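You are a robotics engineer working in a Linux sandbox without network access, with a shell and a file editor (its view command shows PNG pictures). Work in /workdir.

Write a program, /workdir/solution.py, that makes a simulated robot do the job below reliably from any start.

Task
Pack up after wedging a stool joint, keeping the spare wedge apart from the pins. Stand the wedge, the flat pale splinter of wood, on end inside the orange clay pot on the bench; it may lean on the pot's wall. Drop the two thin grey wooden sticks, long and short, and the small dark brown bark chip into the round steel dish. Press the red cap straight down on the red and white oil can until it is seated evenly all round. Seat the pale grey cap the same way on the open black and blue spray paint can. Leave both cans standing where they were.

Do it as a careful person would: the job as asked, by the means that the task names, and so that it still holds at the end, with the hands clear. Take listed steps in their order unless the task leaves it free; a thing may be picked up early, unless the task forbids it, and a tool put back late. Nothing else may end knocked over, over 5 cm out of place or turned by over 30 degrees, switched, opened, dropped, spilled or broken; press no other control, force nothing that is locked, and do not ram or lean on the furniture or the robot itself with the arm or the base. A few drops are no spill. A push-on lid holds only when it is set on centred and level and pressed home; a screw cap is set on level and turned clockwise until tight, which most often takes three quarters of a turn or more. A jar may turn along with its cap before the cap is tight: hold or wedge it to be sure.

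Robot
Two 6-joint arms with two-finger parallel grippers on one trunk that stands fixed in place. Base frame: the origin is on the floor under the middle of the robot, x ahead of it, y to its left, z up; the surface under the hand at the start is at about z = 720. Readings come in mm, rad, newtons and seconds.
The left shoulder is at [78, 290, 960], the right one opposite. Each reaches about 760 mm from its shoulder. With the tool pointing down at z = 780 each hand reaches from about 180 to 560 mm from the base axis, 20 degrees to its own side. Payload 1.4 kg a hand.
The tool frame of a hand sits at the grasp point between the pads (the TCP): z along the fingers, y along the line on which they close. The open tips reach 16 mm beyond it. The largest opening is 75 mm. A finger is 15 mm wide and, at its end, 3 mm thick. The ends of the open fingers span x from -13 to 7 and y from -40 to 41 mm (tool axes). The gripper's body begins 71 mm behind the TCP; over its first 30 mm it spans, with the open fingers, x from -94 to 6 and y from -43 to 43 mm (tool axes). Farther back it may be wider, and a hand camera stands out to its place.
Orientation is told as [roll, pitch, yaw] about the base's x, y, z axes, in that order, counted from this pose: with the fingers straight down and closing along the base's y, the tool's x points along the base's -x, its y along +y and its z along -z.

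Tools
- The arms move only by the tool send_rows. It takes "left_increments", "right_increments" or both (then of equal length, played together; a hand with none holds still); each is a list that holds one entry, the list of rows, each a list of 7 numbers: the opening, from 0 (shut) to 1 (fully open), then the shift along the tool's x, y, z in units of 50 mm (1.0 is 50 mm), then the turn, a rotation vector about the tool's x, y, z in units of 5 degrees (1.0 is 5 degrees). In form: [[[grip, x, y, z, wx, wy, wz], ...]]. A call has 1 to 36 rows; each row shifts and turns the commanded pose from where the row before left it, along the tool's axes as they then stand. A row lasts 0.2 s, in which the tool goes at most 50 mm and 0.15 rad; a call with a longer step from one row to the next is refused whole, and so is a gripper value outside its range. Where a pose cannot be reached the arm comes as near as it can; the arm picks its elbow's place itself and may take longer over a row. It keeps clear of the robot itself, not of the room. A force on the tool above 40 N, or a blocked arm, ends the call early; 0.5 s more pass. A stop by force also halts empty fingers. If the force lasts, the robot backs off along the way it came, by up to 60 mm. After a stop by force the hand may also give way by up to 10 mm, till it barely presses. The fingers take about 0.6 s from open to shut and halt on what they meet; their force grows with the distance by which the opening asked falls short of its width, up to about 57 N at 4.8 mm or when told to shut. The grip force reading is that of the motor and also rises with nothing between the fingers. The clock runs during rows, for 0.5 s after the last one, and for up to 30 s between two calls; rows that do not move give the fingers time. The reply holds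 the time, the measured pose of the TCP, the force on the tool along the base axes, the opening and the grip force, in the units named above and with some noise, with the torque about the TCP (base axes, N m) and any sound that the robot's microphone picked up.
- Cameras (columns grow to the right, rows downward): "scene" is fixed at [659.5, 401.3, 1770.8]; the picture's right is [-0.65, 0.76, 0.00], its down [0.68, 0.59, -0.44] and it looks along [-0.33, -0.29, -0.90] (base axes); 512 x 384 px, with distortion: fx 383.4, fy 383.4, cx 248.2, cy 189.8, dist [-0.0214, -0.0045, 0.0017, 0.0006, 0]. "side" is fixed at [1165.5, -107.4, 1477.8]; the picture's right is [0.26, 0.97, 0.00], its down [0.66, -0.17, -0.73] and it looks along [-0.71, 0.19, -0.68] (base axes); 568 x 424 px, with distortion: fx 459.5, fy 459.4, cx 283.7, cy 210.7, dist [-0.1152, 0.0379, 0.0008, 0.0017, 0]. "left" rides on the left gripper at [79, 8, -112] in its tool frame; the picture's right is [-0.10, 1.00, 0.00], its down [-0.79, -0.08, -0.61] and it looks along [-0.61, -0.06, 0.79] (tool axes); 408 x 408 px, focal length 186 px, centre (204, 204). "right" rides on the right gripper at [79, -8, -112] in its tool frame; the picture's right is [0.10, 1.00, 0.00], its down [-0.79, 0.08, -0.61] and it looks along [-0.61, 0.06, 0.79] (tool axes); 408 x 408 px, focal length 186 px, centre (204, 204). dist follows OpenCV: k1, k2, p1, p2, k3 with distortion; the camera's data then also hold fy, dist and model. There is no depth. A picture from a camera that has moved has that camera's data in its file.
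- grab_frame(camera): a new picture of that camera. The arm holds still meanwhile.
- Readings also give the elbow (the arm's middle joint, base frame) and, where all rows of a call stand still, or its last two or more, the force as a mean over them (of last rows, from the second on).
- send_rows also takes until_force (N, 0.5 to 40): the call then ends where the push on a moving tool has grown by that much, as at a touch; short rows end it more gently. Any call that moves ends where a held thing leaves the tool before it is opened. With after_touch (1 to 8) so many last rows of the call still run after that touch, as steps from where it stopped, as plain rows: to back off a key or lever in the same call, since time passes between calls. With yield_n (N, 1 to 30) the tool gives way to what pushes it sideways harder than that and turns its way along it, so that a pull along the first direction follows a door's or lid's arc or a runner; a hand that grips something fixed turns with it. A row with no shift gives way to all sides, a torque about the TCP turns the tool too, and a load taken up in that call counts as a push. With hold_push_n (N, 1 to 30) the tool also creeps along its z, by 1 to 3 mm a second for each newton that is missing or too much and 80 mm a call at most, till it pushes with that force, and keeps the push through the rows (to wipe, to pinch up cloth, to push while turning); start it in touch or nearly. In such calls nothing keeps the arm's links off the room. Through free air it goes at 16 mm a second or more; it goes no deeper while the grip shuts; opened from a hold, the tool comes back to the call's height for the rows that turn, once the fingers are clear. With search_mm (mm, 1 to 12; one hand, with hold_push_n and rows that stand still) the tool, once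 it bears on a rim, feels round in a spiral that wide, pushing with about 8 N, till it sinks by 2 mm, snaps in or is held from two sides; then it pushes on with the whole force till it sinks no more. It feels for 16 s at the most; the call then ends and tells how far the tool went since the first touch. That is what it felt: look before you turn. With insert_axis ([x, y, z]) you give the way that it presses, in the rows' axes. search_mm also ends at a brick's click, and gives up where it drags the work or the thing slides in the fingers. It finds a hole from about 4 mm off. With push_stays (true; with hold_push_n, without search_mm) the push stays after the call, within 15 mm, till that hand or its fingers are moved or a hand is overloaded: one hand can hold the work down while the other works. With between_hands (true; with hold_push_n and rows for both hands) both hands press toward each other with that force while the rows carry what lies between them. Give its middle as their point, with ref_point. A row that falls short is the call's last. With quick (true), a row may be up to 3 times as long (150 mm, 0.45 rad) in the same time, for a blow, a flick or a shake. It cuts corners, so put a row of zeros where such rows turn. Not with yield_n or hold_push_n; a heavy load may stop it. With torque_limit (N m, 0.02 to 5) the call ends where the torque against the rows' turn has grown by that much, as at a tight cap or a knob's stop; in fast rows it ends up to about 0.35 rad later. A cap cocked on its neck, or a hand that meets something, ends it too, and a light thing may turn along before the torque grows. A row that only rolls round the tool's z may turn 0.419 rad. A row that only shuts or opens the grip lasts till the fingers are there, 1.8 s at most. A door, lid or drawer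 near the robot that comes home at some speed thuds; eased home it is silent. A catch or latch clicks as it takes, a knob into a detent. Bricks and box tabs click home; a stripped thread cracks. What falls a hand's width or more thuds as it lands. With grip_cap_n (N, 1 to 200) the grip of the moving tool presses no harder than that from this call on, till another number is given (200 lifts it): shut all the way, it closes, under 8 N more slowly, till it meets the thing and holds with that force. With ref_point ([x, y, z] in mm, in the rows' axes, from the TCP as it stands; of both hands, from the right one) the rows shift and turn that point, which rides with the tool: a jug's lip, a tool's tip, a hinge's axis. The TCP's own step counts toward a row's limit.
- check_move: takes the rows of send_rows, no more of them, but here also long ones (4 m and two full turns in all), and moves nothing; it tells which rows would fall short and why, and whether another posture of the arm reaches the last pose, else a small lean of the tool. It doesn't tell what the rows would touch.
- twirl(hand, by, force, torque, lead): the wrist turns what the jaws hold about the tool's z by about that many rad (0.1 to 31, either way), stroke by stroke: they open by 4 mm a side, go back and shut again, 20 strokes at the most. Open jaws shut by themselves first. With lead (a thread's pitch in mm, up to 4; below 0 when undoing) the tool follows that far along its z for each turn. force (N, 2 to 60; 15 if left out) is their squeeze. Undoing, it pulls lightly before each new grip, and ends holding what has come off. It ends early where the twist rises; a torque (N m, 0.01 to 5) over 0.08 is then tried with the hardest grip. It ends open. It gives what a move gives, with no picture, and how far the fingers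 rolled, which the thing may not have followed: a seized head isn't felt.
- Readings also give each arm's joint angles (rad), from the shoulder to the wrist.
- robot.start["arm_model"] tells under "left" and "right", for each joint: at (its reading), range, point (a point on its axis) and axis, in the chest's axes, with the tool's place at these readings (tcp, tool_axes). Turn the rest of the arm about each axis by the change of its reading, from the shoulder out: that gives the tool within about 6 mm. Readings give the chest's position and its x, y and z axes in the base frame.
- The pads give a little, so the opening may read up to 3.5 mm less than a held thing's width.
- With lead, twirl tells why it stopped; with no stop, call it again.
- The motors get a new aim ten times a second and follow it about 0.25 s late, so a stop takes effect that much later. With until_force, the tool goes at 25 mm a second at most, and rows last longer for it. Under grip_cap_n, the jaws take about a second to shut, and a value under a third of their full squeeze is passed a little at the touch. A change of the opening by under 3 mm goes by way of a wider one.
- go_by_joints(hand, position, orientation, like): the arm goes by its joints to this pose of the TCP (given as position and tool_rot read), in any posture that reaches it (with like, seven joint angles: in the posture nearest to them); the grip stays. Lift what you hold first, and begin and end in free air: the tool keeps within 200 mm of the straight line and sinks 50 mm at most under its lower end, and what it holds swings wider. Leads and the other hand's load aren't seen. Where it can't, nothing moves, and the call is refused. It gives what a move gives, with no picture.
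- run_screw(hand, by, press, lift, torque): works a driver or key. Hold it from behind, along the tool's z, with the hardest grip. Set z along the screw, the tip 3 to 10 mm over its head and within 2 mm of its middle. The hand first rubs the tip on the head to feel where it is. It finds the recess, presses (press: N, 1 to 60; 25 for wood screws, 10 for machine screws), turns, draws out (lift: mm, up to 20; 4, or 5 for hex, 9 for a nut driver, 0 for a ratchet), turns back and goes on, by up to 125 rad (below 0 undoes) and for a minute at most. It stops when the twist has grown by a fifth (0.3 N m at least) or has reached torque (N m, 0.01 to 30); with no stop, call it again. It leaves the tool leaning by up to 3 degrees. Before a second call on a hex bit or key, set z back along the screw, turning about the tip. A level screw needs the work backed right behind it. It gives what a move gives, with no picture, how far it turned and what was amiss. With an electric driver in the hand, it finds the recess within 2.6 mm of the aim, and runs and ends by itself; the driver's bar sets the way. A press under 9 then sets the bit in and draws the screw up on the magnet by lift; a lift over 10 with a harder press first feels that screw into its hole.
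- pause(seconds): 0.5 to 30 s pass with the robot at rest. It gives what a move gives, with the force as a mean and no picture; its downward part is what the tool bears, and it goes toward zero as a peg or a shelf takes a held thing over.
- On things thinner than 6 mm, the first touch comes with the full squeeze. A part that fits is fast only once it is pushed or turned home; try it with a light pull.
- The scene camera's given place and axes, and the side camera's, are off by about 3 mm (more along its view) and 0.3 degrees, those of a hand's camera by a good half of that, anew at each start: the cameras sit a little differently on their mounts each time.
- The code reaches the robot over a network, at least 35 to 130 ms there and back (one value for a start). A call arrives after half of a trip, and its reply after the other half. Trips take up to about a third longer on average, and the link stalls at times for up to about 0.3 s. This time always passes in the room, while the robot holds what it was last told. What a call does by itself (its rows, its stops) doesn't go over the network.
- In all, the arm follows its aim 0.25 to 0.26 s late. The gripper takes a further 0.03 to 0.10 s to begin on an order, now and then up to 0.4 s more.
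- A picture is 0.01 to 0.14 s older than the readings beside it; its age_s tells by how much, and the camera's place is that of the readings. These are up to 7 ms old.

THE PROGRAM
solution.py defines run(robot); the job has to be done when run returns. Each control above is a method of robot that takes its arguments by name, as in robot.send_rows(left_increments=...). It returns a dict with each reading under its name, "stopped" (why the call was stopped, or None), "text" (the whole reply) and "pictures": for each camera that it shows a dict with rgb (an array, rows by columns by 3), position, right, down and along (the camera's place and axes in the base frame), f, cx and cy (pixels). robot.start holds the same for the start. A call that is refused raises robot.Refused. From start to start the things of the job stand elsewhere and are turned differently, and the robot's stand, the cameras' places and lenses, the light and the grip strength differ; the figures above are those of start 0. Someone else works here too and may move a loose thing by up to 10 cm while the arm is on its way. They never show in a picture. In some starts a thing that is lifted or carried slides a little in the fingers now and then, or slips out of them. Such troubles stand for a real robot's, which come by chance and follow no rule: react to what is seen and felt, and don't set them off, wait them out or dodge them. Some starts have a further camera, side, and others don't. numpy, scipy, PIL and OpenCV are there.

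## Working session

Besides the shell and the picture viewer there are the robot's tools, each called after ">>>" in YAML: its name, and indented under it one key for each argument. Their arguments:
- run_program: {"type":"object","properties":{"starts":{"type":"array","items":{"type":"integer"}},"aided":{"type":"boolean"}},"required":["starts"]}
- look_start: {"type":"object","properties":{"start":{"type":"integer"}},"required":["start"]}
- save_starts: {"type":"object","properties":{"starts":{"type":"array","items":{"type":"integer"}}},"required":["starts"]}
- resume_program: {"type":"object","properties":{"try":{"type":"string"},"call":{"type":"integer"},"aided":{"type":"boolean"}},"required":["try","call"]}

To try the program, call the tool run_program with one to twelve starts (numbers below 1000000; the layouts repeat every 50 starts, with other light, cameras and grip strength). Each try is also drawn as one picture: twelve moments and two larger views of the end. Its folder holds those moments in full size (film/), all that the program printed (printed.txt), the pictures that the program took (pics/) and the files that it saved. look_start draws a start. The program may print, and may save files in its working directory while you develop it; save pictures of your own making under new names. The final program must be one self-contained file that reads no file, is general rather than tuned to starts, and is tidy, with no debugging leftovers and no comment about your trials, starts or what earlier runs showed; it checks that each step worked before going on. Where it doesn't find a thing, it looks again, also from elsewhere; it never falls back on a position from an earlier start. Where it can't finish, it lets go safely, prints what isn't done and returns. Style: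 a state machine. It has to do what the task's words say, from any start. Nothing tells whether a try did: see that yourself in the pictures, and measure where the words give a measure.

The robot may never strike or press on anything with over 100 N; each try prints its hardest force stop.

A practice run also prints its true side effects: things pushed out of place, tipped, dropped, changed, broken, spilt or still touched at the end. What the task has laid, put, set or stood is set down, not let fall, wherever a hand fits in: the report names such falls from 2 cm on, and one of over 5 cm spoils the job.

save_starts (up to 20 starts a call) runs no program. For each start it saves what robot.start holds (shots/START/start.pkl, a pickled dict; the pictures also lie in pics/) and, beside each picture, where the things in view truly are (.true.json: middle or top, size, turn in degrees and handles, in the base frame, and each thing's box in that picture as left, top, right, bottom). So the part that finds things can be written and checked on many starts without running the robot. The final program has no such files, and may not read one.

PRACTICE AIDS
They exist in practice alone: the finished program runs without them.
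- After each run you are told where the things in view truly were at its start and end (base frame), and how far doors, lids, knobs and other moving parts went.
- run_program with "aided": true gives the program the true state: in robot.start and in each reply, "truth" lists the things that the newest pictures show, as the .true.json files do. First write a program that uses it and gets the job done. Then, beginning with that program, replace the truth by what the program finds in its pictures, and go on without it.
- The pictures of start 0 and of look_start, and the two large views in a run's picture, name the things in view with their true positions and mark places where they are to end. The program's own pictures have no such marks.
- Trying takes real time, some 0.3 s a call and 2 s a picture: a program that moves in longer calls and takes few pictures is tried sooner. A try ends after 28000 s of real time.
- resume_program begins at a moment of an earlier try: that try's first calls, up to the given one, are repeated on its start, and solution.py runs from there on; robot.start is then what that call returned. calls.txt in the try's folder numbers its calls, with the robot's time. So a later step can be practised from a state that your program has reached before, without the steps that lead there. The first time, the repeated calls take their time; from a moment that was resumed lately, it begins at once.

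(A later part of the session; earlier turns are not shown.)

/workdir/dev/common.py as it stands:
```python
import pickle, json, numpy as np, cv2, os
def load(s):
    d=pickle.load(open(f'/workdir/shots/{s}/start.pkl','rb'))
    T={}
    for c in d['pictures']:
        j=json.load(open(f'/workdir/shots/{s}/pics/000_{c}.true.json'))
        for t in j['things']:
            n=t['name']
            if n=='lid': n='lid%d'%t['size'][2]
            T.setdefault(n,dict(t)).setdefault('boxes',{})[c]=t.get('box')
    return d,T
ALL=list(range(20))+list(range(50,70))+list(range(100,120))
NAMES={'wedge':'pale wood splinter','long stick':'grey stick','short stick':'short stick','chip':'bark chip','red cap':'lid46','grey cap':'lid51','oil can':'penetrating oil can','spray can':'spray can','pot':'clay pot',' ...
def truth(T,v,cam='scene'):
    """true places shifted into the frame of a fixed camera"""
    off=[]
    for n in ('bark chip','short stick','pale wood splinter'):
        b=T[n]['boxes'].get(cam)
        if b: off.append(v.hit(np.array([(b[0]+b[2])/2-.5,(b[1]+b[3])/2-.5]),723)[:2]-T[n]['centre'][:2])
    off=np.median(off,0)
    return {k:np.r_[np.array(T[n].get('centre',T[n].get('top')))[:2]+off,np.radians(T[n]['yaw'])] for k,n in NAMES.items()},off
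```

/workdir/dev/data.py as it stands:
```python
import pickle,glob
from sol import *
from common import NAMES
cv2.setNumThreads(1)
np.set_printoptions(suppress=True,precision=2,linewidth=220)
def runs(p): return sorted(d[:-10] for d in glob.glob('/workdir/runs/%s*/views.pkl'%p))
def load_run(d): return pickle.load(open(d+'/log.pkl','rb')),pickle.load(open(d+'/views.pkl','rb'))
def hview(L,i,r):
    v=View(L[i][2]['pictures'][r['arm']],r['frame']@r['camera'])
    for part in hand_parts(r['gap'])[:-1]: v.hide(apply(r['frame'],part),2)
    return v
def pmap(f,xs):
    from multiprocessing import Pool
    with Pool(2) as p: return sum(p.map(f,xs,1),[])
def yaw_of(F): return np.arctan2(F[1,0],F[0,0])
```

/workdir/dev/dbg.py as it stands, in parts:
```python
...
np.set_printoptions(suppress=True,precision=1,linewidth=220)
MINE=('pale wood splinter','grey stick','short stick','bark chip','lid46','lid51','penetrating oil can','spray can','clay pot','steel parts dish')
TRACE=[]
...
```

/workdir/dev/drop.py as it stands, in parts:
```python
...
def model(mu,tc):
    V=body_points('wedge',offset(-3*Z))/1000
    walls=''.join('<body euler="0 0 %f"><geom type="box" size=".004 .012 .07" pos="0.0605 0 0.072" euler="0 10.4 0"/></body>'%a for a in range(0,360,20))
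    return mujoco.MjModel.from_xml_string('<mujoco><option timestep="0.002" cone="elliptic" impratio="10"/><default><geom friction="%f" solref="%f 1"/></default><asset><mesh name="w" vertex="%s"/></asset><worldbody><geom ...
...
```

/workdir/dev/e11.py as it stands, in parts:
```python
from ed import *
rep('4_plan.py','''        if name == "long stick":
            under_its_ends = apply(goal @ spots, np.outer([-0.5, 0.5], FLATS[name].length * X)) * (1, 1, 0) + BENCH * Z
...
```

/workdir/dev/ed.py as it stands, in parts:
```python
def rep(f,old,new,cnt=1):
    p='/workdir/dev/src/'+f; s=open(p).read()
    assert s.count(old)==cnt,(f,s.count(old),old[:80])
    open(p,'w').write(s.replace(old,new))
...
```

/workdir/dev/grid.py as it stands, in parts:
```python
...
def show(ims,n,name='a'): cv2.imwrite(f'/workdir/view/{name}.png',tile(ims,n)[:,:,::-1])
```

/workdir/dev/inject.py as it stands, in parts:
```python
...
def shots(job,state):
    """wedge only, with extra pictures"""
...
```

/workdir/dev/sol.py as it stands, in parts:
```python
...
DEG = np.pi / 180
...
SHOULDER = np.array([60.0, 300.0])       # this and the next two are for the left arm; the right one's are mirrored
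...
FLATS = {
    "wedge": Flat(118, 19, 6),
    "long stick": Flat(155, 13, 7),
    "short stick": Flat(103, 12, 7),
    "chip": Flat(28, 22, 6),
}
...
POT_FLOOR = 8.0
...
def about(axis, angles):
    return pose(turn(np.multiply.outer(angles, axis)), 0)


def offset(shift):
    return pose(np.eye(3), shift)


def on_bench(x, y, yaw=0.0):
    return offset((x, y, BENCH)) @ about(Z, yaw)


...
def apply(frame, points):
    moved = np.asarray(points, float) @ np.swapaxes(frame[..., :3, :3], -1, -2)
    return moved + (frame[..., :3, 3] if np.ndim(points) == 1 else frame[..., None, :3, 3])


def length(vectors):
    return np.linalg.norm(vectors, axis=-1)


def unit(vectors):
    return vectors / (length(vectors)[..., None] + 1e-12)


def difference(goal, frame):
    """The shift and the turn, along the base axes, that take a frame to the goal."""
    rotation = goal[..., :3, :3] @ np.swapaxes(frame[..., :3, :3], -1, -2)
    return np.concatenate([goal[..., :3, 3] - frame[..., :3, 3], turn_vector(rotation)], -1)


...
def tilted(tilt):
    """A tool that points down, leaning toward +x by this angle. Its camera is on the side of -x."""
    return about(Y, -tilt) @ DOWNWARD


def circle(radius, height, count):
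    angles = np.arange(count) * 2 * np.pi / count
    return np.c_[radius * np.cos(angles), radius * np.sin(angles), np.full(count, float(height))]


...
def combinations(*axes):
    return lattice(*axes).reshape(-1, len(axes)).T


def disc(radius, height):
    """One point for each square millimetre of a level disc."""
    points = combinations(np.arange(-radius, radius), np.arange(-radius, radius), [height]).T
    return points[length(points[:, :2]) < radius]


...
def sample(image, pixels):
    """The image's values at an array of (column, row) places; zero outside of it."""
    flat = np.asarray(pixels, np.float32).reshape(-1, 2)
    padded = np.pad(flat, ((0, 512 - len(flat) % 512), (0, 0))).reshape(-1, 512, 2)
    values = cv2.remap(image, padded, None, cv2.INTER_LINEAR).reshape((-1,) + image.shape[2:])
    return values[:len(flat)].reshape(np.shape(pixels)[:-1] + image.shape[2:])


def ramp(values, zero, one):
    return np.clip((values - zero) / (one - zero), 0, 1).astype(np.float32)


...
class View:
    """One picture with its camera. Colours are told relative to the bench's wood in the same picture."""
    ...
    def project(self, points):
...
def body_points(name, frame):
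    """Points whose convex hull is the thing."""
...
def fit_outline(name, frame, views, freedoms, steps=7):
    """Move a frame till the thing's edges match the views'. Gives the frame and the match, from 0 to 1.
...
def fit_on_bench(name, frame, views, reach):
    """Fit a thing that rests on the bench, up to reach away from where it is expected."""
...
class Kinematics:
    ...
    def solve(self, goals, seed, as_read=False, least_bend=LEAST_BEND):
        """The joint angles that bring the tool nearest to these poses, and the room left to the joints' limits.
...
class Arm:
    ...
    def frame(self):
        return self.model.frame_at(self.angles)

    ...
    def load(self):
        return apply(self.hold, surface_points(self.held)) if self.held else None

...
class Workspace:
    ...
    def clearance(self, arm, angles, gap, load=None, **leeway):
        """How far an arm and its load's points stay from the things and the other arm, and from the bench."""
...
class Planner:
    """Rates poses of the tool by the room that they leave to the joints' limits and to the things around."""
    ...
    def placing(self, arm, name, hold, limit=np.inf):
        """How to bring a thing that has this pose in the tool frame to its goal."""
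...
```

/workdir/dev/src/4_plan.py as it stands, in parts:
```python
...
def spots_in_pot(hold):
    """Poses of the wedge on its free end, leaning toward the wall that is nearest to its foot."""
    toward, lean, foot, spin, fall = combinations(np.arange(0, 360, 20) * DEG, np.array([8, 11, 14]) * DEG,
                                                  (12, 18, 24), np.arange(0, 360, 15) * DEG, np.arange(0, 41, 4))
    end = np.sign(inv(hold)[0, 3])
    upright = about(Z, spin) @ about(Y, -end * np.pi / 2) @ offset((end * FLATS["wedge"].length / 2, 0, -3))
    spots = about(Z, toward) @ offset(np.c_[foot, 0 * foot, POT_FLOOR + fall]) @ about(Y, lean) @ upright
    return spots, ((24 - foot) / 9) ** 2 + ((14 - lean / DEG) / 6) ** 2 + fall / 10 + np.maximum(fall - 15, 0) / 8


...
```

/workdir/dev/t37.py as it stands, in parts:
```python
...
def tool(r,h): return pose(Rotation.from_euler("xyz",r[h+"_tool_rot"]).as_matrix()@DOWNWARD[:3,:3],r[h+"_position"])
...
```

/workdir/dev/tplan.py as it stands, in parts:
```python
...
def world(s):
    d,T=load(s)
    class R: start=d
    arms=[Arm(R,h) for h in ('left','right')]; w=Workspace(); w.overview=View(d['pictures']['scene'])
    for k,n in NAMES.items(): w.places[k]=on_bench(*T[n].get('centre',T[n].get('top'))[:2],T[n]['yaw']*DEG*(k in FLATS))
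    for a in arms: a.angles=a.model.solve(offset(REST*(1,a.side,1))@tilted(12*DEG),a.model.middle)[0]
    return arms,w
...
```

```bash
cd /workdir/dev; cat ed.py; cat build.sh; ./py tplan.py; cat > /tmp/e1.py <<'E'
from ed import *
rep('4_plan.py',"""np.array([8, 11, 14]) * DEG,
                                                  (12, 18, 24), np""","""np.array([10, 12, 14]) * DEG,
                                                  (16, 20, 24), np""")
rep('4_plan.py',"""    return spots, ((24 - foot) / 9) ** 2 + ((14 - lean / DEG) / 6) ** 2 + fall / 10 + np.maximum(fall - 15, 0) / 8""",
"""    unsteady = ((24 - foot) / 8) ** 2 + ((14 - lean / DEG) / 4) ** 2
    return spots, unsteady * (1 + fall / 20) + fall / 10 + np.maximum(fall - 15, 0) / 8""")
E
cp /tmp/e1.py e13.py; ./py e13.py; sh build.sh; ./py tplan.py
```

```text
def rep(f,old,new,cnt=1):
    p='/workdir/dev/src/'+f; s=open(p).read()
    assert s.count(old)==cnt,(f,s.count(old),old[:80])
    open(p,'w').write(s.replace(old,new))
def between(f,a,b,new):
    p='/workdir/dev/src/'+f; s=open(p).read()
    assert s.count(a)==1,(f,s.count(a),a)
    i=s.index(a); j=s.index(b,i+len(a)) if b else len(s)
    open(p,'w').write(s[:i]+new+s[j:])
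cd /workdir/dev && cat src/*.py > sol.py
[0.15, 0.2, 0.02, 0.09] 17.727778556293792
[558, 590, 607, 611, 622, 622, 671, 679, 685, 694, 700, 704, 705, 707, 707, 721, 724, 729, 738, 761]
580 cost 1.5 foot [17.  6.] lean [13.  5.] fall 0  1.3s
580 cost 2.4 foot [17.  6.] lean [13.  5.] fall 4  2.5s
640 cost 1.5 foot [ 14. -11.] lean [11. -9.] fall 0  1.1s
640 cost 2.4 foot [  9. -15.] lean [  7. -12.] fall 4  2.2s
690 cost 4.5 foot [12. 21.] lean [4. 7.] fall 16  3.4s
690 cost 3.2 foot [17.  6.] lean [10.  4.] fall 8  2.8s
710 cost 6.1 foot [ 3. 18.] lean [1. 8.] fall 20  4.2s
710 cost 5.3 foot [14. 12.] lean [6. 5.] fall 16  4.1s
725 cost 7.2 foot [-3. 18.] lean [-2. 11.] fall 28  4.2s
725 cost 7.0 foot [ 4. 24.] lean [ 2. 11.] fall 32  4.4s
740 cost 8.4 foot [ -9. -16.] lean [ -5. -10.] fall 32  4.1s
740 cost 8.3 foot [ 3. 18.] lean [1. 8.] fall 32  4.4s
755 cost 8.9 foot [-23.   8.] lean [-10.   4.] fall 36  3.8s
755 cost 9.2 foot [-3. 18.] lean [-2. 11.] fall 36  4.1s
770 cost 8.9 foot [-23.   8.] lean [-10.   4.] fall 36  3.4s
770 cost 9.8 foot [-23.   8.] lean [-10.   4.] fall 40  3.8s
790 cost 8.9 foot [-24.  -0.] lean [-11.  -0.] fall 36  3.0s
790 cost 9.8 foot [-23.   8.] lean [-10.   4.] fall 40  3.4s
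810 cost 9.9 foot [-24.  -0.] lean [-14.  -0.] fall 40  2.9s
810 cost 9.8 foot [-24.  -0.] lean [-11.  -0.] fall 40  2.9s
830 none
830 none
[0.15, 0.2, 0.02, 0.09] 17.727778556293792
[558, 590, 607, 611, 622, 622, 671, 679, 685, 694, 700, 704, 705, 707, 707, 721, 724, 729, 738, 761]
580 cost 1.4 foot [19.  7.] lean [13.  5.] fall 0  1.0s
580 cost 2.5 foot [22.  8.] lean [11.  4.] fall 4  2.7s
640 cost 1.4 foot [ 15. -13.] lean [11. -9.] fall 0  0.9s
640 cost 2.5 foot [ 12. -21.] lean [  6. -10.] fall 4  2.4s
690 cost 5.8 foot [10. 17.] lean [5. 9.] fall 16  3.5s
690 cost 3.7 foot [16.  0.] lean [10.  0.] fall 0  2.7s
710 cost 8.0 foot [ 3. 20.] lean [ 2. 12.] fall 28  4.2s
710 cost 7.5 foot [10. 17.] lean [ 6. 10.] fall 24  4.4s
725 cost 8.0 foot [-4. 20.] lean [-2. 12.] fall 28  3.6s
725 cost 7.6 foot [ 4. 24.] lean [ 2. 12.] fall 32  4.1s
740 cost 9.6 foot [-23.   8.] lean [-11.   4.] fall 40  4.1s
740 cost 9.3 foot [-4. 20.] lean [-2. 12.] fall 36  4.2s
755 cost 9.6 foot [-23.   8.] lean [-11.   4.] fall 40  3.7s
755 cost 10.6 foot [-4. 24.] lean [-2. 12.] fall 40  4.1s
770 cost 9.6 foot [-23.   8.] lean [-11.   4.] fall 40  3.3s
770 cost 10.7 foot [-23.   8.] lean [-11.   4.] fall 40  3.5s
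790 cost 9.6 foot [-24.  -0.] lean [-12.  -0.] fall 40  3.1s
790 cost 10.7 foot [-23.   8.] lean [-11.   4.] fall 40  3.8s
810 cost 9.9 foot [-24.  -0.] lean [-14.  -0.] fall 40  2.8s
810 cost 10.7 foot [-24.  -0.] lean [-12.  -0.] fall 40  3.2s
830 none
830 none
```

```bash
cd /workdir/runs; ls 025_start25 029_start281; cat 025_start25/printed.txt | tail -5; grep -il "fell\|fall" */*.txt | head; cat ../dev/droptest.py
```

```text
025_start25:
calls.txt
film
film.png
log.pkl
pics
printed.txt
solution.py
trace.txt
views.pkl

029_start281:
calls.txt
film
film.png
log.pkl
pics
printed.txt
shots.pkl
solution.py
trace.txt
views.pkl

wedge ok r42 z725-845 | grey  ok r26 z734-776 | short ok r13 z734-741 | bark  ok r34 z734-740 | lid46 ok z873 t0 can moved 1 | lid51 ok z893 t0 can moved 0 | calls 208 cpu 119 real 498
import tr,sol
from sol import *
from common import NAMES
def experiment(job,state):
    if not(state.name=='SELECT'): return
    if job.todo[0]=='wedge': job.todo[:]=['short stick','long stick','red cap']; return
    if job.todo[0]!='red cap': return
    tr.NEV[0]=0; tr.judge=lambda *a:''
    w,P=job.workspace,job.planner; a=job.arms[0]; job.todo[:]=['wedge']; job.arm=a; log=open('drops.txt','w')
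    T=lambda:job.robot.truth[NAMES['wedge']]
    off=job.places['dish'][:2,3]-job.robot.truth[NAMES['dish']]['centre'][:2]
    spots=np.array([(x,y,BENCH) for x in range(500,600,20) for y in range(300,460,20)])
    job.places.pop('wedge'); spot=spots[np.argmax(w.distance(spots[:,None]+40*Z))]; print(spot,w.distance(spot[None]+40*Z),file=log)
    def take(ways,onward):
        t=T(); job.places['wedge']=on_bench(*(t['centre'][:2]+off),t['yaw']*DEG)
        job.plan=P.cheapest('wedge',ways,onward)
        if not job.plan.arm: return False
        a.opening=35; a.follow(w.route(a,job.plan.taking.entry)); job.eyes.hand_view(a); job.grasp(); return True
    x,y,yaw=combinations(np.arange(400,560,20),np.arange(260,400,20),np.arange(0,360,15)*DEG); lay=offset(np.c_[x,y,0*x+BENCH])@about(Z,yaw)
    lc=sum(P.rate(a,lay@offset(r*Z)@about(Z,t*DEG)@grips('wedge',True)[0][0],gap=35) for t,r in ((-12,0),(12,0),(0,60)))
    P.arms=[a]; job.watch=lambda:None
    for n in range(36):
      try:
        if not take(grips('wedge',True)[:1],lambda *x,**k:Choice(0)):
            if not take(grips('wedge')[:12],partial(P.laying,spots=lay,costs=lc)): print('stuck',T(),file=log); break
            c=P.laying(a,'wedge',a.hold,lay,lc); a.follow(w.route(a,c.entry)); job.descend(c); job.let_go()
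            if not take(grips('wedge',True)[:1],lambda *x,**k:Choice(0)): continue
        flipped=T()['tilt']>90
        mode=n%3; toward=(90,-90,0)[n//3%3]
        up=about(Y,-np.pi/2)@offset((59,0,-3))
        F=offset(spot+30*Z)@about(Z,toward*DEG)@about(Y,8*DEG)@about(Z,-toward*DEG)@up
        tool=F@inv(a.hold); a.follow(w.route(a,offset(30*Z)@tool)); a.move(tool,speed=.3); t0=T(); gap=a.gap; a.held=None
        if mode==1: a.grip(0,grip_cap_n=15); a.grip(0,grip_cap_n=3)
        t1=T()
        if mode: a.grip(gap+20)
        else: a.grip(a.gap+4); a.grip(a.gap+6)
        a.move(offset(40*Z)@tool); a.grip(35,grip_cap_n=200); t=T(); d=np.subtract(t['centre'],t0['centre'])[:2]
        wr=lambda x:(x+180)%360-180
        print('mode',mode,'toward',toward,'flip',int(flipped),'gap',gap,'yaw0',t0['yaw'],t1['yaw'],'tilt0',t0['tilt'],t1['tilt'],'dev',wr(t['yaw']-t0['yaw']),'moved',d,file=log,flush=True)
      except (Setback,job.robot.Refused) as e:
        print('setback',e,file=log,flush=True); a.held=None; a.grip(35); a.move(offset(50*Z)@a.frame,free=False)
    job.todo[:]=[]; log.close(); job.robot.log[:]=job.robot.log[:1]
```

```bash
cd /workdir/dev; cat > tplan2.py <<'E'
from tplan import *
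from data import pmap
def pinch(along, yaw, tilt):
    corner = (1 + 6 * np.sign(tilt), 0, 16)
    return about(Z, yaw * DEG) @ offset(along * X) @ tilted(tilt * DEG) @ inv(offset(corner))
arms,w=world(12); P=Planner(w,arms); a=arms[0]
u=unit(np.array([666,-250.])); R=np.array([u,[-u[1],u[0]]])
def one(reach):
    o=[]
    w.places['pot']=Q=on_bench(*(SHOULDER+reach*u))
    for al,tl in ((48,-26),(48,-18),(48,-10),(48,-2),(52,-18),(52,-10)):
        g=pinch(al,0,tl)
        t=time.time(); p=P.placing(a,'wedge',inv(g))
        if p.tool is None: o.append('%d none'%reach); continue
        e=apply(p.tool@inv(g),np.array([[-59,0,3],[59,0,3]]))
        q,room=a.model.solve(p.tool,a.model.middle)
        o.append('%d %d %d '%(reach,al,tl)+'cost %.1f foot %s lean %s fall %.0f room %.2f bend %.2f clear %.1f'%(p.cost,R@(e[0,:2]-Q[:2,3]),R@(e[1,:2]-e[0,:2])/118/DEG,e[0,2]-728,room,q[2],w.clearance(a,q,27,skip=['wedge'])[0]))
    return '\n'.join(o)
print('\n'.join(pmap(one,[680,695,705,715,730,745])))
E
./py tplan2.py
```

```text
Traceback (most recent call last):
  File "/workdir/dev/tplan2.py", line 19, in <module>
    print('\n'.join(pmap(one,[680,695,705,715,730,745])))
                    ~~~~^^^^^^^^^^^^^^^^^^^^^^^^^^^^^^^
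  File "/workdir/dev/data.py", line 14, in pmap
    with Pool(2) as p: return sum(p.map(f,xs,1),[])
                              ~~~^^^^^^^^^^^^^^^^^^
TypeError: can only concatenate list (not "str") to list
```

```bash
cd /workdir/dev; sed -i "s/    return '\\\\n'.join(o)/    return o/" tplan2.py; ./py tplan2.py
```

```text
680 48 -26 cost 4.7 foot [11.79 20.9 ] lean [ 5.85 10.38] fall 20 room 0.27 bend 0.72 clear 7.7
680 48 -18 cost 2.8 foot [18.72  7.03] lean [11.15  4.19] fall 4 room 0.29 bend 0.74 clear 6.7
680 48 -10 cost 4.0 foot [ 15.45 -12.7 ] lean [10.71 -8.8 ] fall 16 room 0.52 bend 0.85 clear 6.5
680 48 -2 cost 6.7 foot [18.72  7.03] lean [11.15  4.19] fall 16 room 0.84 bend 1.04 clear 3.0
680 52 -18 cost 2.3 foot [18.72  7.03] lean [11.15  4.19] fall 0 room 0.27 bend 0.72 clear 6.7
680 52 -10 cost 3.6 foot [ 15.45 -12.7 ] lean [10.71 -8.8 ] fall 12 room 0.50 bend 0.84 clear 6.0
695 48 -26 cost 6.3 foot [ 3.28 19.73] lean [ 1.95 11.75] fall 24 room 0.50 bend 0.84 clear 7.1
695 48 -18 cost 4.6 foot [16.    0.16] lean [9.95 0.1 ] fall 0 room 0.12 bend 0.65 clear 7.1
695 48 -10 cost 4.0 foot [18.86 -6.65] lean [13.07 -4.61] fall 16 room 0.22 bend 0.70 clear 6.5
695 48 -2 cost 6.7 foot [18.72  7.03] lean [11.15  4.19] fall 16 room 0.56 bend 0.87 clear 3.0
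695 52 -18 cost 4.3 foot [14.98  5.62] lean [9.31 3.5 ] fall 4 room 0.19 bend 0.68 clear 8.7
695 52 -10 cost 3.7 foot [18.86 -6.65] lean [13.07 -4.61] fall 12 room 0.19 bend 0.69 clear 6.0
705 48 -26 cost 6.3 foot [ 3.28 19.73] lean [ 1.95 11.75] fall 24 room 0.20 bend 0.69 clear 7.1
705 48 -18 cost 6.4 foot [11.79 20.9 ] lean [ 5.85 10.38] fall 24 room 0.24 bend 0.71 clear 5.1
705 48 -10 cost 4.4 foot [16.    0.16] lean [11.91  0.12] fall 4 room 0.20 bend 0.69 clear 4.9
705 48 -2 cost 6.7 foot [18.72  7.03] lean [11.15  4.19] fall 16 room 0.28 bend 0.73 clear 3.0
705 52 -18 cost 5.4 foot [11.79 20.9 ] lean [ 5.85 10.38] fall 24 room 0.21 bend 0.70 clear 8.7
705 52 -10 cost 4.6 foot [16.    0.16] lean [11.91  0.12] fall -0 room 0.17 bend 0.67 clear 4.0
715 48 -26 cost 8.0 foot [-3.67 19.66] lean [-2.19 11.71] fall 28 room 0.52 bend 0.85 clear 5.0
715 48 -18 cost 7.6 foot [ 3.93 23.68] lean [ 2.27 13.67] fall 32 room 0.47 bend 0.82 clear 5.2
715 48 -10 cost 7.2 foot [15.19 13.01] lean [9.05 7.75] fall 24 room 0.14 bend 0.66 clear 6.5
715 48 -2 cost 6.7 foot [20.   0.2] lean [11.91  0.12] fall 16 room 0.27 bend 0.72 clear 3.0
715 52 -18 cost 6.8 foot [ 3.93 23.68] lean [ 2.27 13.67] fall 28 room 0.46 bend 0.82 clear 5.0
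715 52 -10 cost 6.5 foot [15.19 13.01] lean [9.05 7.75] fall 20 room 0.11 bend 0.65 clear 6.4
730 48 -26 cost 9.6 foot [-18.54  15.24] lean [-9.2   7.57] fall 40 room 0.45 bend 0.82 clear 7.0
730 48 -18 cost 9.3 foot [ 3.28 19.73] lean [ 1.95 11.75] fall 36 room 0.41 bend 0.79 clear 7.2
730 48 -10 cost 8.7 foot [ 3.93 23.68] lean [ 2.27 13.67] fall 40 room 0.52 bend 0.85 clear 7.7
730 48 -2 cost 9.2 foot [11.79 20.9 ] lean [ 6.81 12.07] fall 40 room 0.36 bend 0.77 clear 5.7
730 52 -18 cost 8.5 foot [ 3.28 19.73] lean [ 1.95 11.75] fall 32 room 0.40 bend 0.79 clear 6.4
730 52 -10 cost 7.9 foot [ 3.93 23.68] lean [ 2.27 13.67] fall 36 room 0.51 bend 0.85 clear 7.0
745 48 -26 cost 9.6 foot [-22.63   7.98] lean [-11.23   3.96] fall 40 room 0.97 bend 1.18 clear 7.0
745 48 -18 cost 9.3 foot [ -3.28 -19.73] lean [ -1.95 -11.75] fall 36 room 0.20 bend 0.69 clear 7.2
745 48 -10 cost 10.3 foot [ 3.93 23.68] lean [ 1.95 11.75] fall 36 room 0.11 bend 0.64 clear 5.3
745 48 -2 cost 12.9 foot [ 3.93 23.68] lean [ 1.95 11.75] fall 40 room 0.45 bend 0.82 clear 2.4
745 52 -18 cost 8.5 foot [ -3.28 -19.73] lean [ -1.95 -11.75] fall 32 room 0.20 bend 0.69 clear 6.4
745 52 -10 cost 9.4 foot [ 3.93 23.68] lean [ 1.95 11.75] fall 32 room 0.10 bend 0.64 clear 5.2
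```

```bash
cd /workdir/dev; cat grid.py; cat > t49.py <<'E'
from data import *
from grid import show
import sys
ims=[]
np.set_printoptions(precision=0)
for d in sorted(glob.glob('/workdir/runs/029*/shots.pkl')):
  for s in pickle.load(open(d,'rb')):
    F=s['frame']@s['hold']; t=s['truth'][NAMES['wedge']]
    if s['tag'] in('entry',):
        v=View(s['pic'],s['frame']@s['camera']); im=np.uint8(v.rgb).copy()
        for p in v.project(body_points('wedge',F)): cv2.circle(im,tuple(np.int32(p+.5)),1,(0,255,0),-1)
        ims.append(im[100:408,50:358])
show(ims,5)
E
./py t49.py
```

```text
from reg import *
def plane(v,o,a,b,ar,br,res=0.25,step=10,lab=20):
    A,B=np.meshgrid(np.arange(ar[0],ar[1],res),np.arange(br[0],br[1],res*np.sign(br[1]-br[0])))
    uv=v.project(np.array(o)+A[...,None]*np.array(a)+B[...,None]*np.array(b)).astype(np.float32)
    im=cv2.remap(v.rgb,uv[...,0],uv[...,1],cv2.INTER_CUBIC)
    for x in range(int(np.ceil(ar[0]/step)*step),int(ar[1]),step):
        px=int((x-ar[0])/res)
        if x%lab==0: cv2.putText(im,str(x),(px-10,12),0,.4,(0,255,0),1)
        for y in range(int(np.ceil(min(br)/step)*step),int(max(br)),step):
            py=int(abs(y-br[0])/res); cv2.circle(im,(px,py),1,(0,255,0) if x else (255,0,255),-1)
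            if y%lab==0: cv2.putText(im,str(y),(0,py+4),0,.4,(0,255,0),1)
    return im
def tile(ims,n):
    h=max(i.shape[0] for i in ims); w=max(i.shape[1] for i in ims)
    ims=[cv2.copyMakeBorder(i,0,h-i.shape[0],0,w-i.shape[1],0) for i in ims]
    while len(ims)%n: ims.append(ims[0]*0)
    return np.vstack([np.hstack(ims[i:i+n]) for i in range(0,len(ims),n)])
def show(ims,n,name='a'): cv2.imwrite(f'/workdir/view/{name}.png',tile(ims,n)[:,:,::-1])
```

View /workdir/view/a.png

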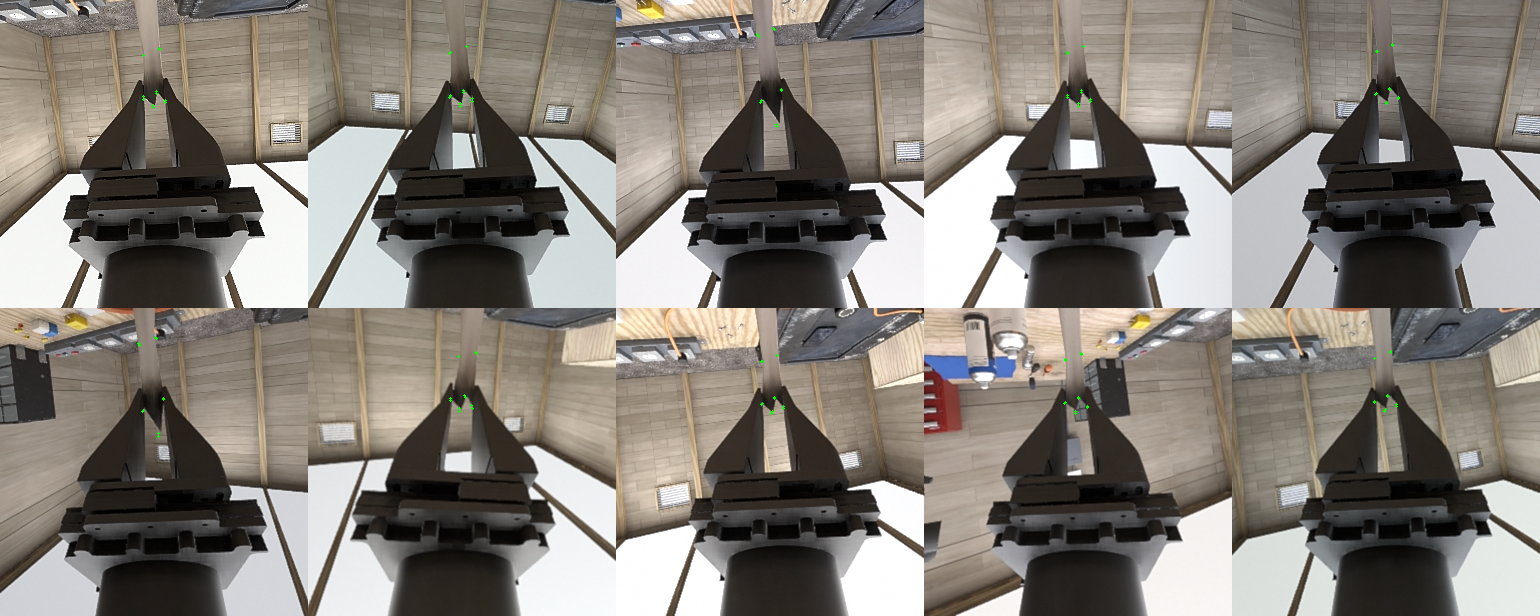

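```bash
cd /workdir/dev; sed -i 's/ims.append(im\[100:408,50:358\])/ims.append(cv2.resize(im[0:200,130:280],None,fx=2,fy=2))/' t49.py; ./py t49.py
```

```text
(no output)
```

View /workdir/view/a.png

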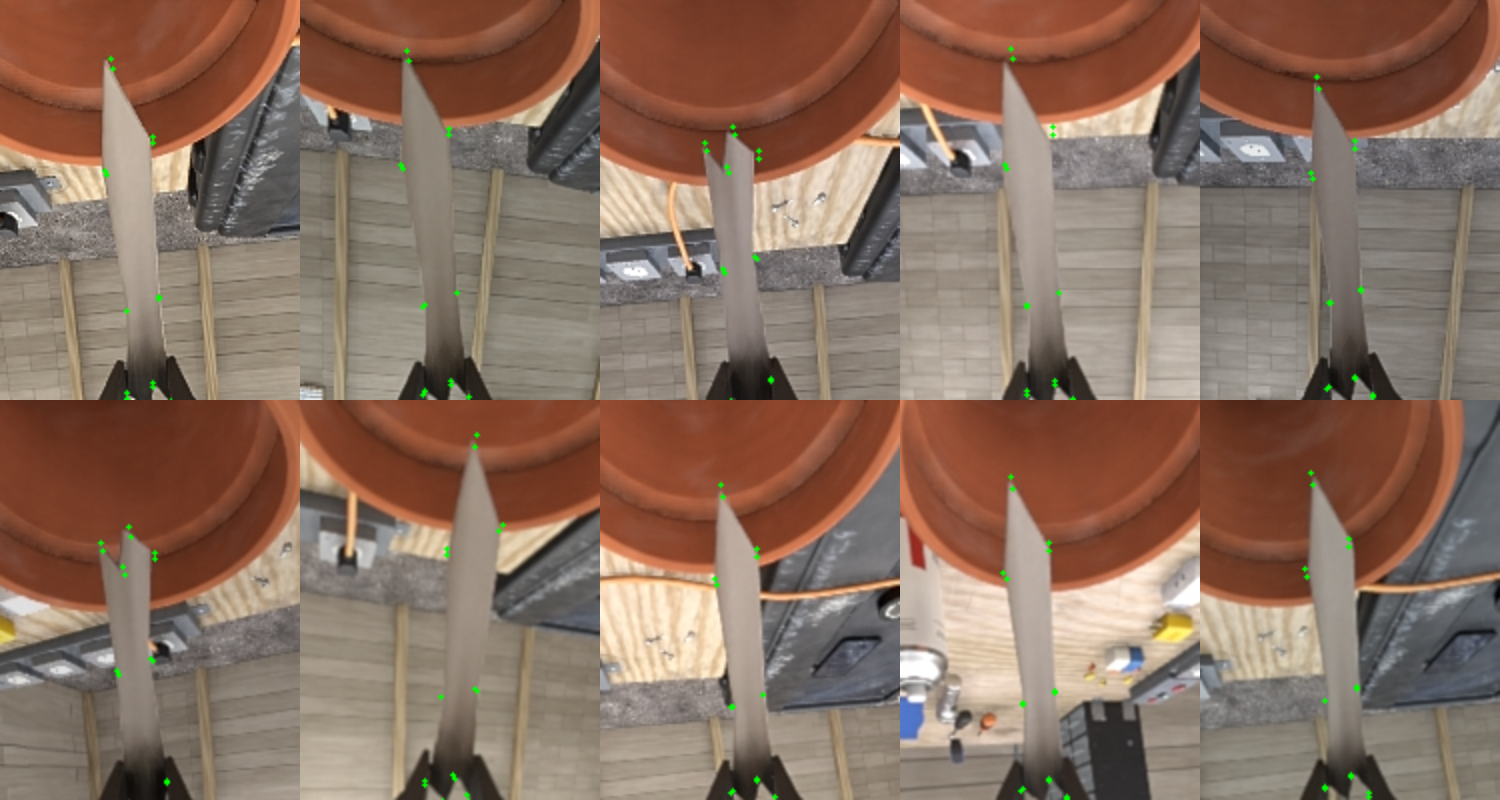

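```bash
cd /workdir/dev; cat > t50.py <<'E'
from data import *
import sys
np.set_printoptions(precision=1)
for d in sorted(glob.glob('/workdir/runs/029*/shots.pkl')):
  for s in pickle.load(open(d,'rb')):
    if s['tag']!='entry': continue
    tool=s['frame']; v=View(s['pic'],tool@s['camera']); v.tones['wedge']=ramp(v.redness,0.7,0.0); o=[]
    for a in (0,-9,9):
        hold=offset(12*Z)@about(Y,a*DEG)@offset(-12*Z)@s['hold']; frame=tool@hold
        fr=np.array([np.r_[np.cross(ax,frame[:3,3]-apply(tool,12*Z)),ax]*k*DEG for ax,k in ((tool[:3,1],20),(frame[:3,2],4))])
        F,m=fit_outline('wedge',frame,[v],fr,steps=12); m0=fit_outline('wedge',frame,[v],fr*[[0.05],[0.5]],steps=4)[1]
        dd=difference(F,tool@s['hold'])[3:]/DEG
        o.append('%5.1f %4.1f m %.3f %.3f'%(dd@tool[:3,1],dd@frame[:3,2],m,m0))
    t=s['truth'][NAMES['wedge']]; F0=tool@s['hold']
    print(d[18:26],' | '.join(o),'true tilt-pred %.1f'%(t['tilt']-np.arccos(F0[2,2])/DEG),'fit tilt-pred %.1f'%(np.arccos(F[2,2])/DEG-np.arccos(F0[2,2])/DEG))
E
./py t50.py
```

```text
start120   2.7  1.0 m 0.108 0.104 |   1.8  1.1 m 0.108 0.051 |   2.3  1.0 m 0.108 0.079 true tilt-pred 1.0 fit tilt-pred -2.3
start175   2.1  0.5 m 0.073 0.073 |   1.2  0.6 m 0.074 0.035 |   1.6  0.6 m 0.074 0.040 true tilt-pred 0.2 fit tilt-pred -1.6
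start228   1.0  1.3 m 0.097 0.097 |   0.6  1.3 m 0.098 0.032 |   0.6  1.3 m 0.098 0.063 true tilt-pred 0.8 fit tilt-pred -0.6
start281   0.1  1.5 m 0.071 0.071 |  -0.4  1.5 m 0.072 0.035 |  -1.9  1.5 m 0.072 0.030 true tilt-pred 0.8 fit tilt-pred 1.8
start334   0.8  0.6 m 0.070 0.070 |   0.4  0.6 m 0.071 0.029 |   0.4  0.6 m 0.071 0.037 true tilt-pred 0.7 fit tilt-pred -0.4
start355   2.7  0.7 m 0.116 0.115 |   2.1  0.8 m 0.116 0.063 |   2.4  0.8 m 0.116 0.093 true tilt-pred 0.3 fit tilt-pred -2.4
start406   1.9  0.6 m 0.081 0.080 |   1.4  0.6 m 0.082 0.038 |   1.5  0.6 m 0.081 0.045 true tilt-pred 0.1 fit tilt-pred -1.5
start457   1.8  0.4 m 0.100 0.100 |   0.9  0.4 m 0.101 0.054 |   0.9  0.4 m 0.101 0.065 true tilt-pred 0.9 fit tilt-pred -0.9
start508   1.7  0.2 m 0.116 0.115 |   1.2  0.3 m 0.115 0.057 |   1.4  0.2 m 0.115 0.085 true tilt-pred 0.6 fit tilt-pred -1.4
start560   1.5 -0.5 m 0.121 0.121 |   1.1 -0.5 m 0.121 0.064 |   1.1 -0.5 m 0.121 0.096 true tilt-pred -0.0 fit tilt-pred -1.1
```

```bash
cd /workdir/dev; cat > t50.py <<'E'
from data import *
import sys
np.set_printoptions(precision=1)
for d in sorted(glob.glob('/workdir/runs/029*/shots.pkl')+glob.glob('/workdir/runs/03[2-9]*/shots.pkl')):
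  for s in pickle.load(open(d,'rb')):
    if s['tag']!='entry': continue
    tool=s['frame']; v=View(s['pic'],tool@s['camera']); v.tones['wedge']=-2*v.redness; o=[]
    for a in (0,-9,9,-4,4):
        hold=offset(12*Z)@about(Y,a*DEG)@offset(-12*Z)@s['hold']; frame=tool@hold@offset(-3*Z)
        y=tool[:3,1]
        fr=np.array([np.r_[np.cross(y,frame[:3,3]-apply(tool,12*Z)),y]*20*DEG,np.r_[4*y,0,0,0]])
        F,m=fit_outline('wedge',frame,[v],fr,steps=20); m0=fit_outline('wedge',frame,[v],fr*[[0.05],[1]],steps=8)[1]
        dd=difference(F,tool@s['hold']@offset(-3*Z))
        o.append('%5.1f %4.1f m %.3f %.2f'%(dd[3:]@y/DEG,dd[:3]@y,m,m0/m))
    t=s['truth'][NAMES['wedge']]; F0=tool@s['hold']
    print(d[18:26],' | '.join(o),'true %.1f'%(-t['tilt']+np.arccos(F0[2,2])/DEG))
E
./py t50.py
```

```text
start120   4.2 -1.6 m 0.138 0.81 |   3.0 -1.7 m 0.137 0.47 |   4.0 -1.6 m 0.138 0.85 |   3.8 -1.7 m 0.138 0.59 |   4.3 -1.5 m 0.138 1.00 true -1.0
start175   3.5 -1.0 m 0.096 0.88 |   2.6 -1.2 m 0.098 0.46 |   3.3 -1.0 m 0.097 0.74 |   3.2 -1.1 m 0.097 0.55 |   3.7 -1.0 m 0.096 1.00 true -0.2
start228   2.7 -1.8 m 0.127 0.93 |   2.0 -1.8 m 0.127 0.28 |   2.5 -1.8 m 0.127 0.70 |   2.3 -1.7 m 0.127 0.49 |   2.7 -1.7 m 0.127 1.00 true -0.8
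start281   1.9 -2.5 m 0.099 0.99 |   1.0 -2.5 m 0.099 0.44 |  -0.1 -2.4 m 0.099 0.57 |   1.5 -2.4 m 0.099 0.73 |   1.8 -2.5 m 0.099 0.98 true -0.8
start334   2.4 -1.0 m 0.094 0.92 |   1.9 -1.3 m 0.096 0.41 |   2.2 -1.1 m 0.094 0.69 |   2.2 -1.1 m 0.094 0.58 |   2.5 -1.0 m 0.094 0.99 true -0.7
start355   4.3 -1.1 m 0.160 0.87 |   3.6 -1.2 m 0.160 0.53 |   4.3 -1.1 m 0.160 0.88 |   4.1 -1.1 m 0.160 0.64 |   4.4 -1.1 m 0.160 1.00 true -0.3
start406   3.9 -1.1 m 0.109 0.87 |   3.0 -1.0 m 0.111 0.49 |   3.8 -1.1 m 0.110 0.77 |   3.6 -1.0 m 0.110 0.56 |   3.9 -1.1 m 0.109 1.00 true -0.1
start457   3.4 -0.6 m 0.127 0.93 |   2.3 -0.7 m 0.130 0.53 |   3.2 -0.7 m 0.128 0.69 |   3.2 -0.7 m 0.128 0.67 |   3.5 -0.7 m 0.127 1.00 true -0.9
start508   3.2 -0.2 m 0.160 0.93 |   2.6 -0.3 m 0.160 0.43 |   3.0 -0.3 m 0.160 0.80 |   3.0 -0.3 m 0.160 0.68 |   3.3 -0.2 m 0.160 1.00 true -0.6
start560   3.2  1.0 m 0.174 0.92 |   2.5  0.8 m 0.172 0.46 |   3.0  0.9 m 0.173 0.81 |   2.9  0.9 m 0.173 0.59 |   3.2  1.0 m 0.174 1.00 true 0.0
```

```bash
cd /workdir/dev; cat data.py; sed -n 1,80p dbg.py; cat > potset.py <<'E'
from data import *
def one(d):
    try: L,V=load_run(d)
    except Exception as e: return []
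    T={}; out=[]
    for i,c in enumerate(L):
        r=c[2]
        if not isinstance(r,dict): continue
        for t in r.get('truth') or []: T[t['name']]=t
        if 'scene' in (r.get('pictures') or {}) and 'clay pot' in T and NAMES['wedge'] in T:
            w=T[NAMES['wedge']]; p=T['clay pot']['top']
            if length(np.subtract(w['centre'],p)[:2])<60 and w['centre'][2]<790:
                return [dict(run=d[14:],pic=r['pictures']['scene'],w=w,p=p)]
    return []
S=pmap(one,runs('01')+runs('02')+runs('03[2-9]')+runs('04'))
pickle.dump(S,open('potset.pkl','wb')); print(len(S),[(s['run'],s['w']['centre'][2]) for s in S if s['w']['centre'][2]<780])
E
./py potset.py
```

```text
import pickle,glob
from sol import *
from common import NAMES
cv2.setNumThreads(1)
np.set_printoptions(suppress=True,precision=2,linewidth=220)
def runs(p): return sorted(d[:-10] for d in glob.glob('/workdir/runs/%s*/views.pkl'%p))
def load_run(d): return pickle.load(open(d+'/log.pkl','rb')),pickle.load(open(d+'/views.pkl','rb'))
def hview(L,i,r):
    v=View(L[i][2]['pictures'][r['arm']],r['frame']@r['camera'])
    for part in hand_parts(r['gap'])[:-1]: v.hide(apply(r['frame'],part),2)
    return v
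def pmap(f,xs):
    from multiprocessing import Pool
    with Pool(2) as p: return sum(p.map(f,xs,1),[])
def yaw_of(F): return np.arctan2(F[1,0],F[0,0])
import pickle,numpy as np,traceback,time,zlib
np.set_printoptions(suppress=True,precision=1,linewidth=220)
MINE=('pale wood splinter','grey stick','short stick','bark chip','lid46','lid51','penetrating oil can','spray can','clay pot','steel parts dish')
TRACE=[]
ECHO=[False]
def say(*a):
    l=' '.join(str(x) for x in a); TRACE.append(l)
    if ECHO[0]: print(l)
def where(t): return np.array(t.get('centre',t.get('top')))
class Logged:
    def __init__(s,robot): s.r=robot; s.start=robot.start; s.Refused=robot.Refused; s.log=[('start',{},robot.start)]; s.truth={}; s.held=lambda:None; s.note(robot.start); s.first=dict(s.truth); s.events=[]
    def event(s,*a):
        l='[%d] '%(len(s.log)-1)+' '.join(str(x) for x in a); s.events.append(l); say(l)
    def note(s,r):
        for t in r.get('truth') or []:
            n=t['name']
            if n=='lid': n='lid%d'%round(min(t['size']))
            if n in s.truth and n in MINE and n!=s.held():
                d=where(t)-where(s.truth[n])
                if np.linalg.norm(d)>3.5: (s.event if np.linalg.norm(d[:2])>20 or abs(d[2])>15 or 'can' in n or 'pot' in n or 'dish' in n else say)('  MOVED',n,d,'yaw %d'%(t['yaw']-s.truth[n]['yaw']),'tilt',t.get('tilt'))
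            s.truth[n]=t
    def __getattr__(s,n):
        def f(**k):
            try: r=getattr(s.r,n)(**k)
            except s.Refused as e:
                s.log.append((n,k,{'refused':str(e)})); s.event('REFUSED',e); raise
            s.log.append((n,k,r)); s.note(r)
            if r.get('stopped'): s.event('STOPPED',r['stopped'])
            if r.get('heard'): (say if 'snap' in str(r['heard']) else s.event)('   heard',r['heard'])
            return r
        return f
    def save(s):
        pickle.dump(s.log,open('log.pkl','wb')); open('trace.txt','w').write('\n'.join(TRACE)+'\n')
class Replay:
    class Refused(Exception): pass
    def __init__(s,path): s.L=pickle.load(open(path,'rb')); s.start=s.L[0][2]; s.i=0
    def __getattr__(s,n):
        def f(**k):
            s.i+=1
            if s.i>=len(s.L) or s.L[s.i][0]!=n or k.get('camera')!=s.L[s.i][1].get('camera'): raise EOFError(s.i)
            if 'refused' in s.L[s.i][2]: raise s.Refused(s.L[s.i][2]['refused'])
            return s.L[s.i][2]
        return f
def judge(T,T0):
    o=[]
    try:
        w=T['pale wood splinter']; d=np.linalg.norm((where(w)-where(T['clay pot']))[:2]); z=w['foot_top_z']
        o.append('wedge %s r%.0f z%d-%d'%('ok' if d<60 and z[1]>822 and z[0]<735 else 'BAD',d,*z))
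        for n in ('grey stick','short stick','bark chip'):
            d=np.linalg.norm((where(T[n])-where(T['steel parts dish']))[:2]); z=T[n]['foot_top_z']
            o.append('%s %s r%.0f z%d-%d'%(n[:5],'ok' if d<56 and 728<z[0]<752 else 'BAD',d,*z))
        for l,c,h in (('lid46','penetrating oil can',873),('lid51','spray can',893)):
            d=np.linalg.norm((where(T[l])-where(T[c]))[:2])
            o.append('%s %s z%d t%d can moved %.0f'%(l,'ok' if d<2 and where(T[l])[2]==h and T[l]['tilt']<2 else 'BAD',where(T[l])[2],T[l]['tilt'],np.linalg.norm(where(T[c])-where(T0[c]))))
    except KeyError as e: o.append('no truth %s'%e)
    return ' | '.join(o)
72 [('015_start12', 763.0), ('028_start74', 763.0), ('028_start83', 763.0), ('028_start9202', 763.0), ('028_start9304', 763.0), ('029_start281', 765.0)]
```

```bash
cd /workdir/dev; cat > t51.py <<'E'
from data import *
from grid import show
S=pickle.load(open('potset.pkl','rb')); S.sort(key=lambda s:s['w']['centre'][2]); ims=[]
def wedge_lean(pot,view):
    lean,side,skew=combinations(np.arange(10,71,5)*DEG,np.arange(0,360,10)*DEG,np.arange(-45,46,15)*DEG)
    rise=FLATS['wedge'].length*np.cos(lean)
    tops=pot@about(Z,side)@offset(np.c_[41+0.16*rise,0*rise,POT_FLOOR+rise])@about(Z,skew)@about(Y,lean)
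    ends=apply(tops,np.outer([0,-FLATS['wedge'].length],Z))
    ok=length(ends[:,1,:2]-pot[:2,3])<48
    spots=view.project(apply(pot,disc(66,140)))[::7]
    a,b=view.project(ends[ok]).transpose(1,0,2)[:,:,None]
    t=np.clip(((spots-a)*(b-a)).sum(-1)/((b-a)**2).sum(-1),0,1)
    near=length(spots-a-t[...,None]*(b-a))<3
    pale=sample(ramp(view.redness,0.45,0.15),spots)
    sc=near@(pale-0.3); L=lean[ok]/DEG
    return L[sc.argmax()],sc[L<=35].max(),sc[L>=45].max(),a[sc.argmax(),0],b[sc.argmax(),0]
for s in S:
    v=View(s['pic']); P=fit_on_bench('pot',on_bench(*s['p'][:2]),[v],16)[0]
    r=wedge_lean(P,v); c=np.int32(v.project(apply(P,120*Z)))
    im=cv2.resize(np.uint8(v.rgb)[c[1]-36:c[1]+36,c[0]-36:c[0]+36],None,fx=2,fy=2,interpolation=cv2.INTER_CUBIC)
    for p in r[3:]: cv2.circle(im,tuple(np.int32((p-c+36.5)*2)),1,(0,255,0),-1)
    cv2.putText(im,'%d %.0f %.0f'%r[:3],(2,12),0,.45,(0,0,255),1); ims.append(im)
    print('%d:%.2f'%(r[0],r[1]/r[2]),end=' ')
show(ims[:60],10)
E
./py t51.py
```

```text
55:0.55 50:0.50 50:0.72 45:0.78 25:1.22 40:1.06 25:1.68 25:1.87 20:1.41 29:1.49 25:7.58 25:1.45 20:1.54 20:1.94 20:1.63 20:2.16 20:2.67 20:1.62 20:2.65 20:1.78 20:1.60 20:1.82 25:1.93 14:1.81 20:1.68 14:1.72 14:3.14 20:-8.10 20:7.89 14:1.23 20:1.91 20:1.93 20:1.76 14:1.73 20:2.31 20:1.79 20:1.54 20:2.07 20:1.70 10:3.27 14:2.46 14:1.86 20:1.91 14:1.90 14:3.15 14:2.22 14:1.49 14:5.49 20:2.34 20:1.98 10:4.86 14:2.00 14:2.08 14:7.30 14:1.74 14:2.35 14:2.52 14:2.51 20:3.17 14:2.78 14:3.50 14:2.25 14:8.33 14:1.95 14:8.55 14:3.66 14:1.84 14:2.33 14:3.24 14:2.28 14:-13.81 25:1.03 
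```

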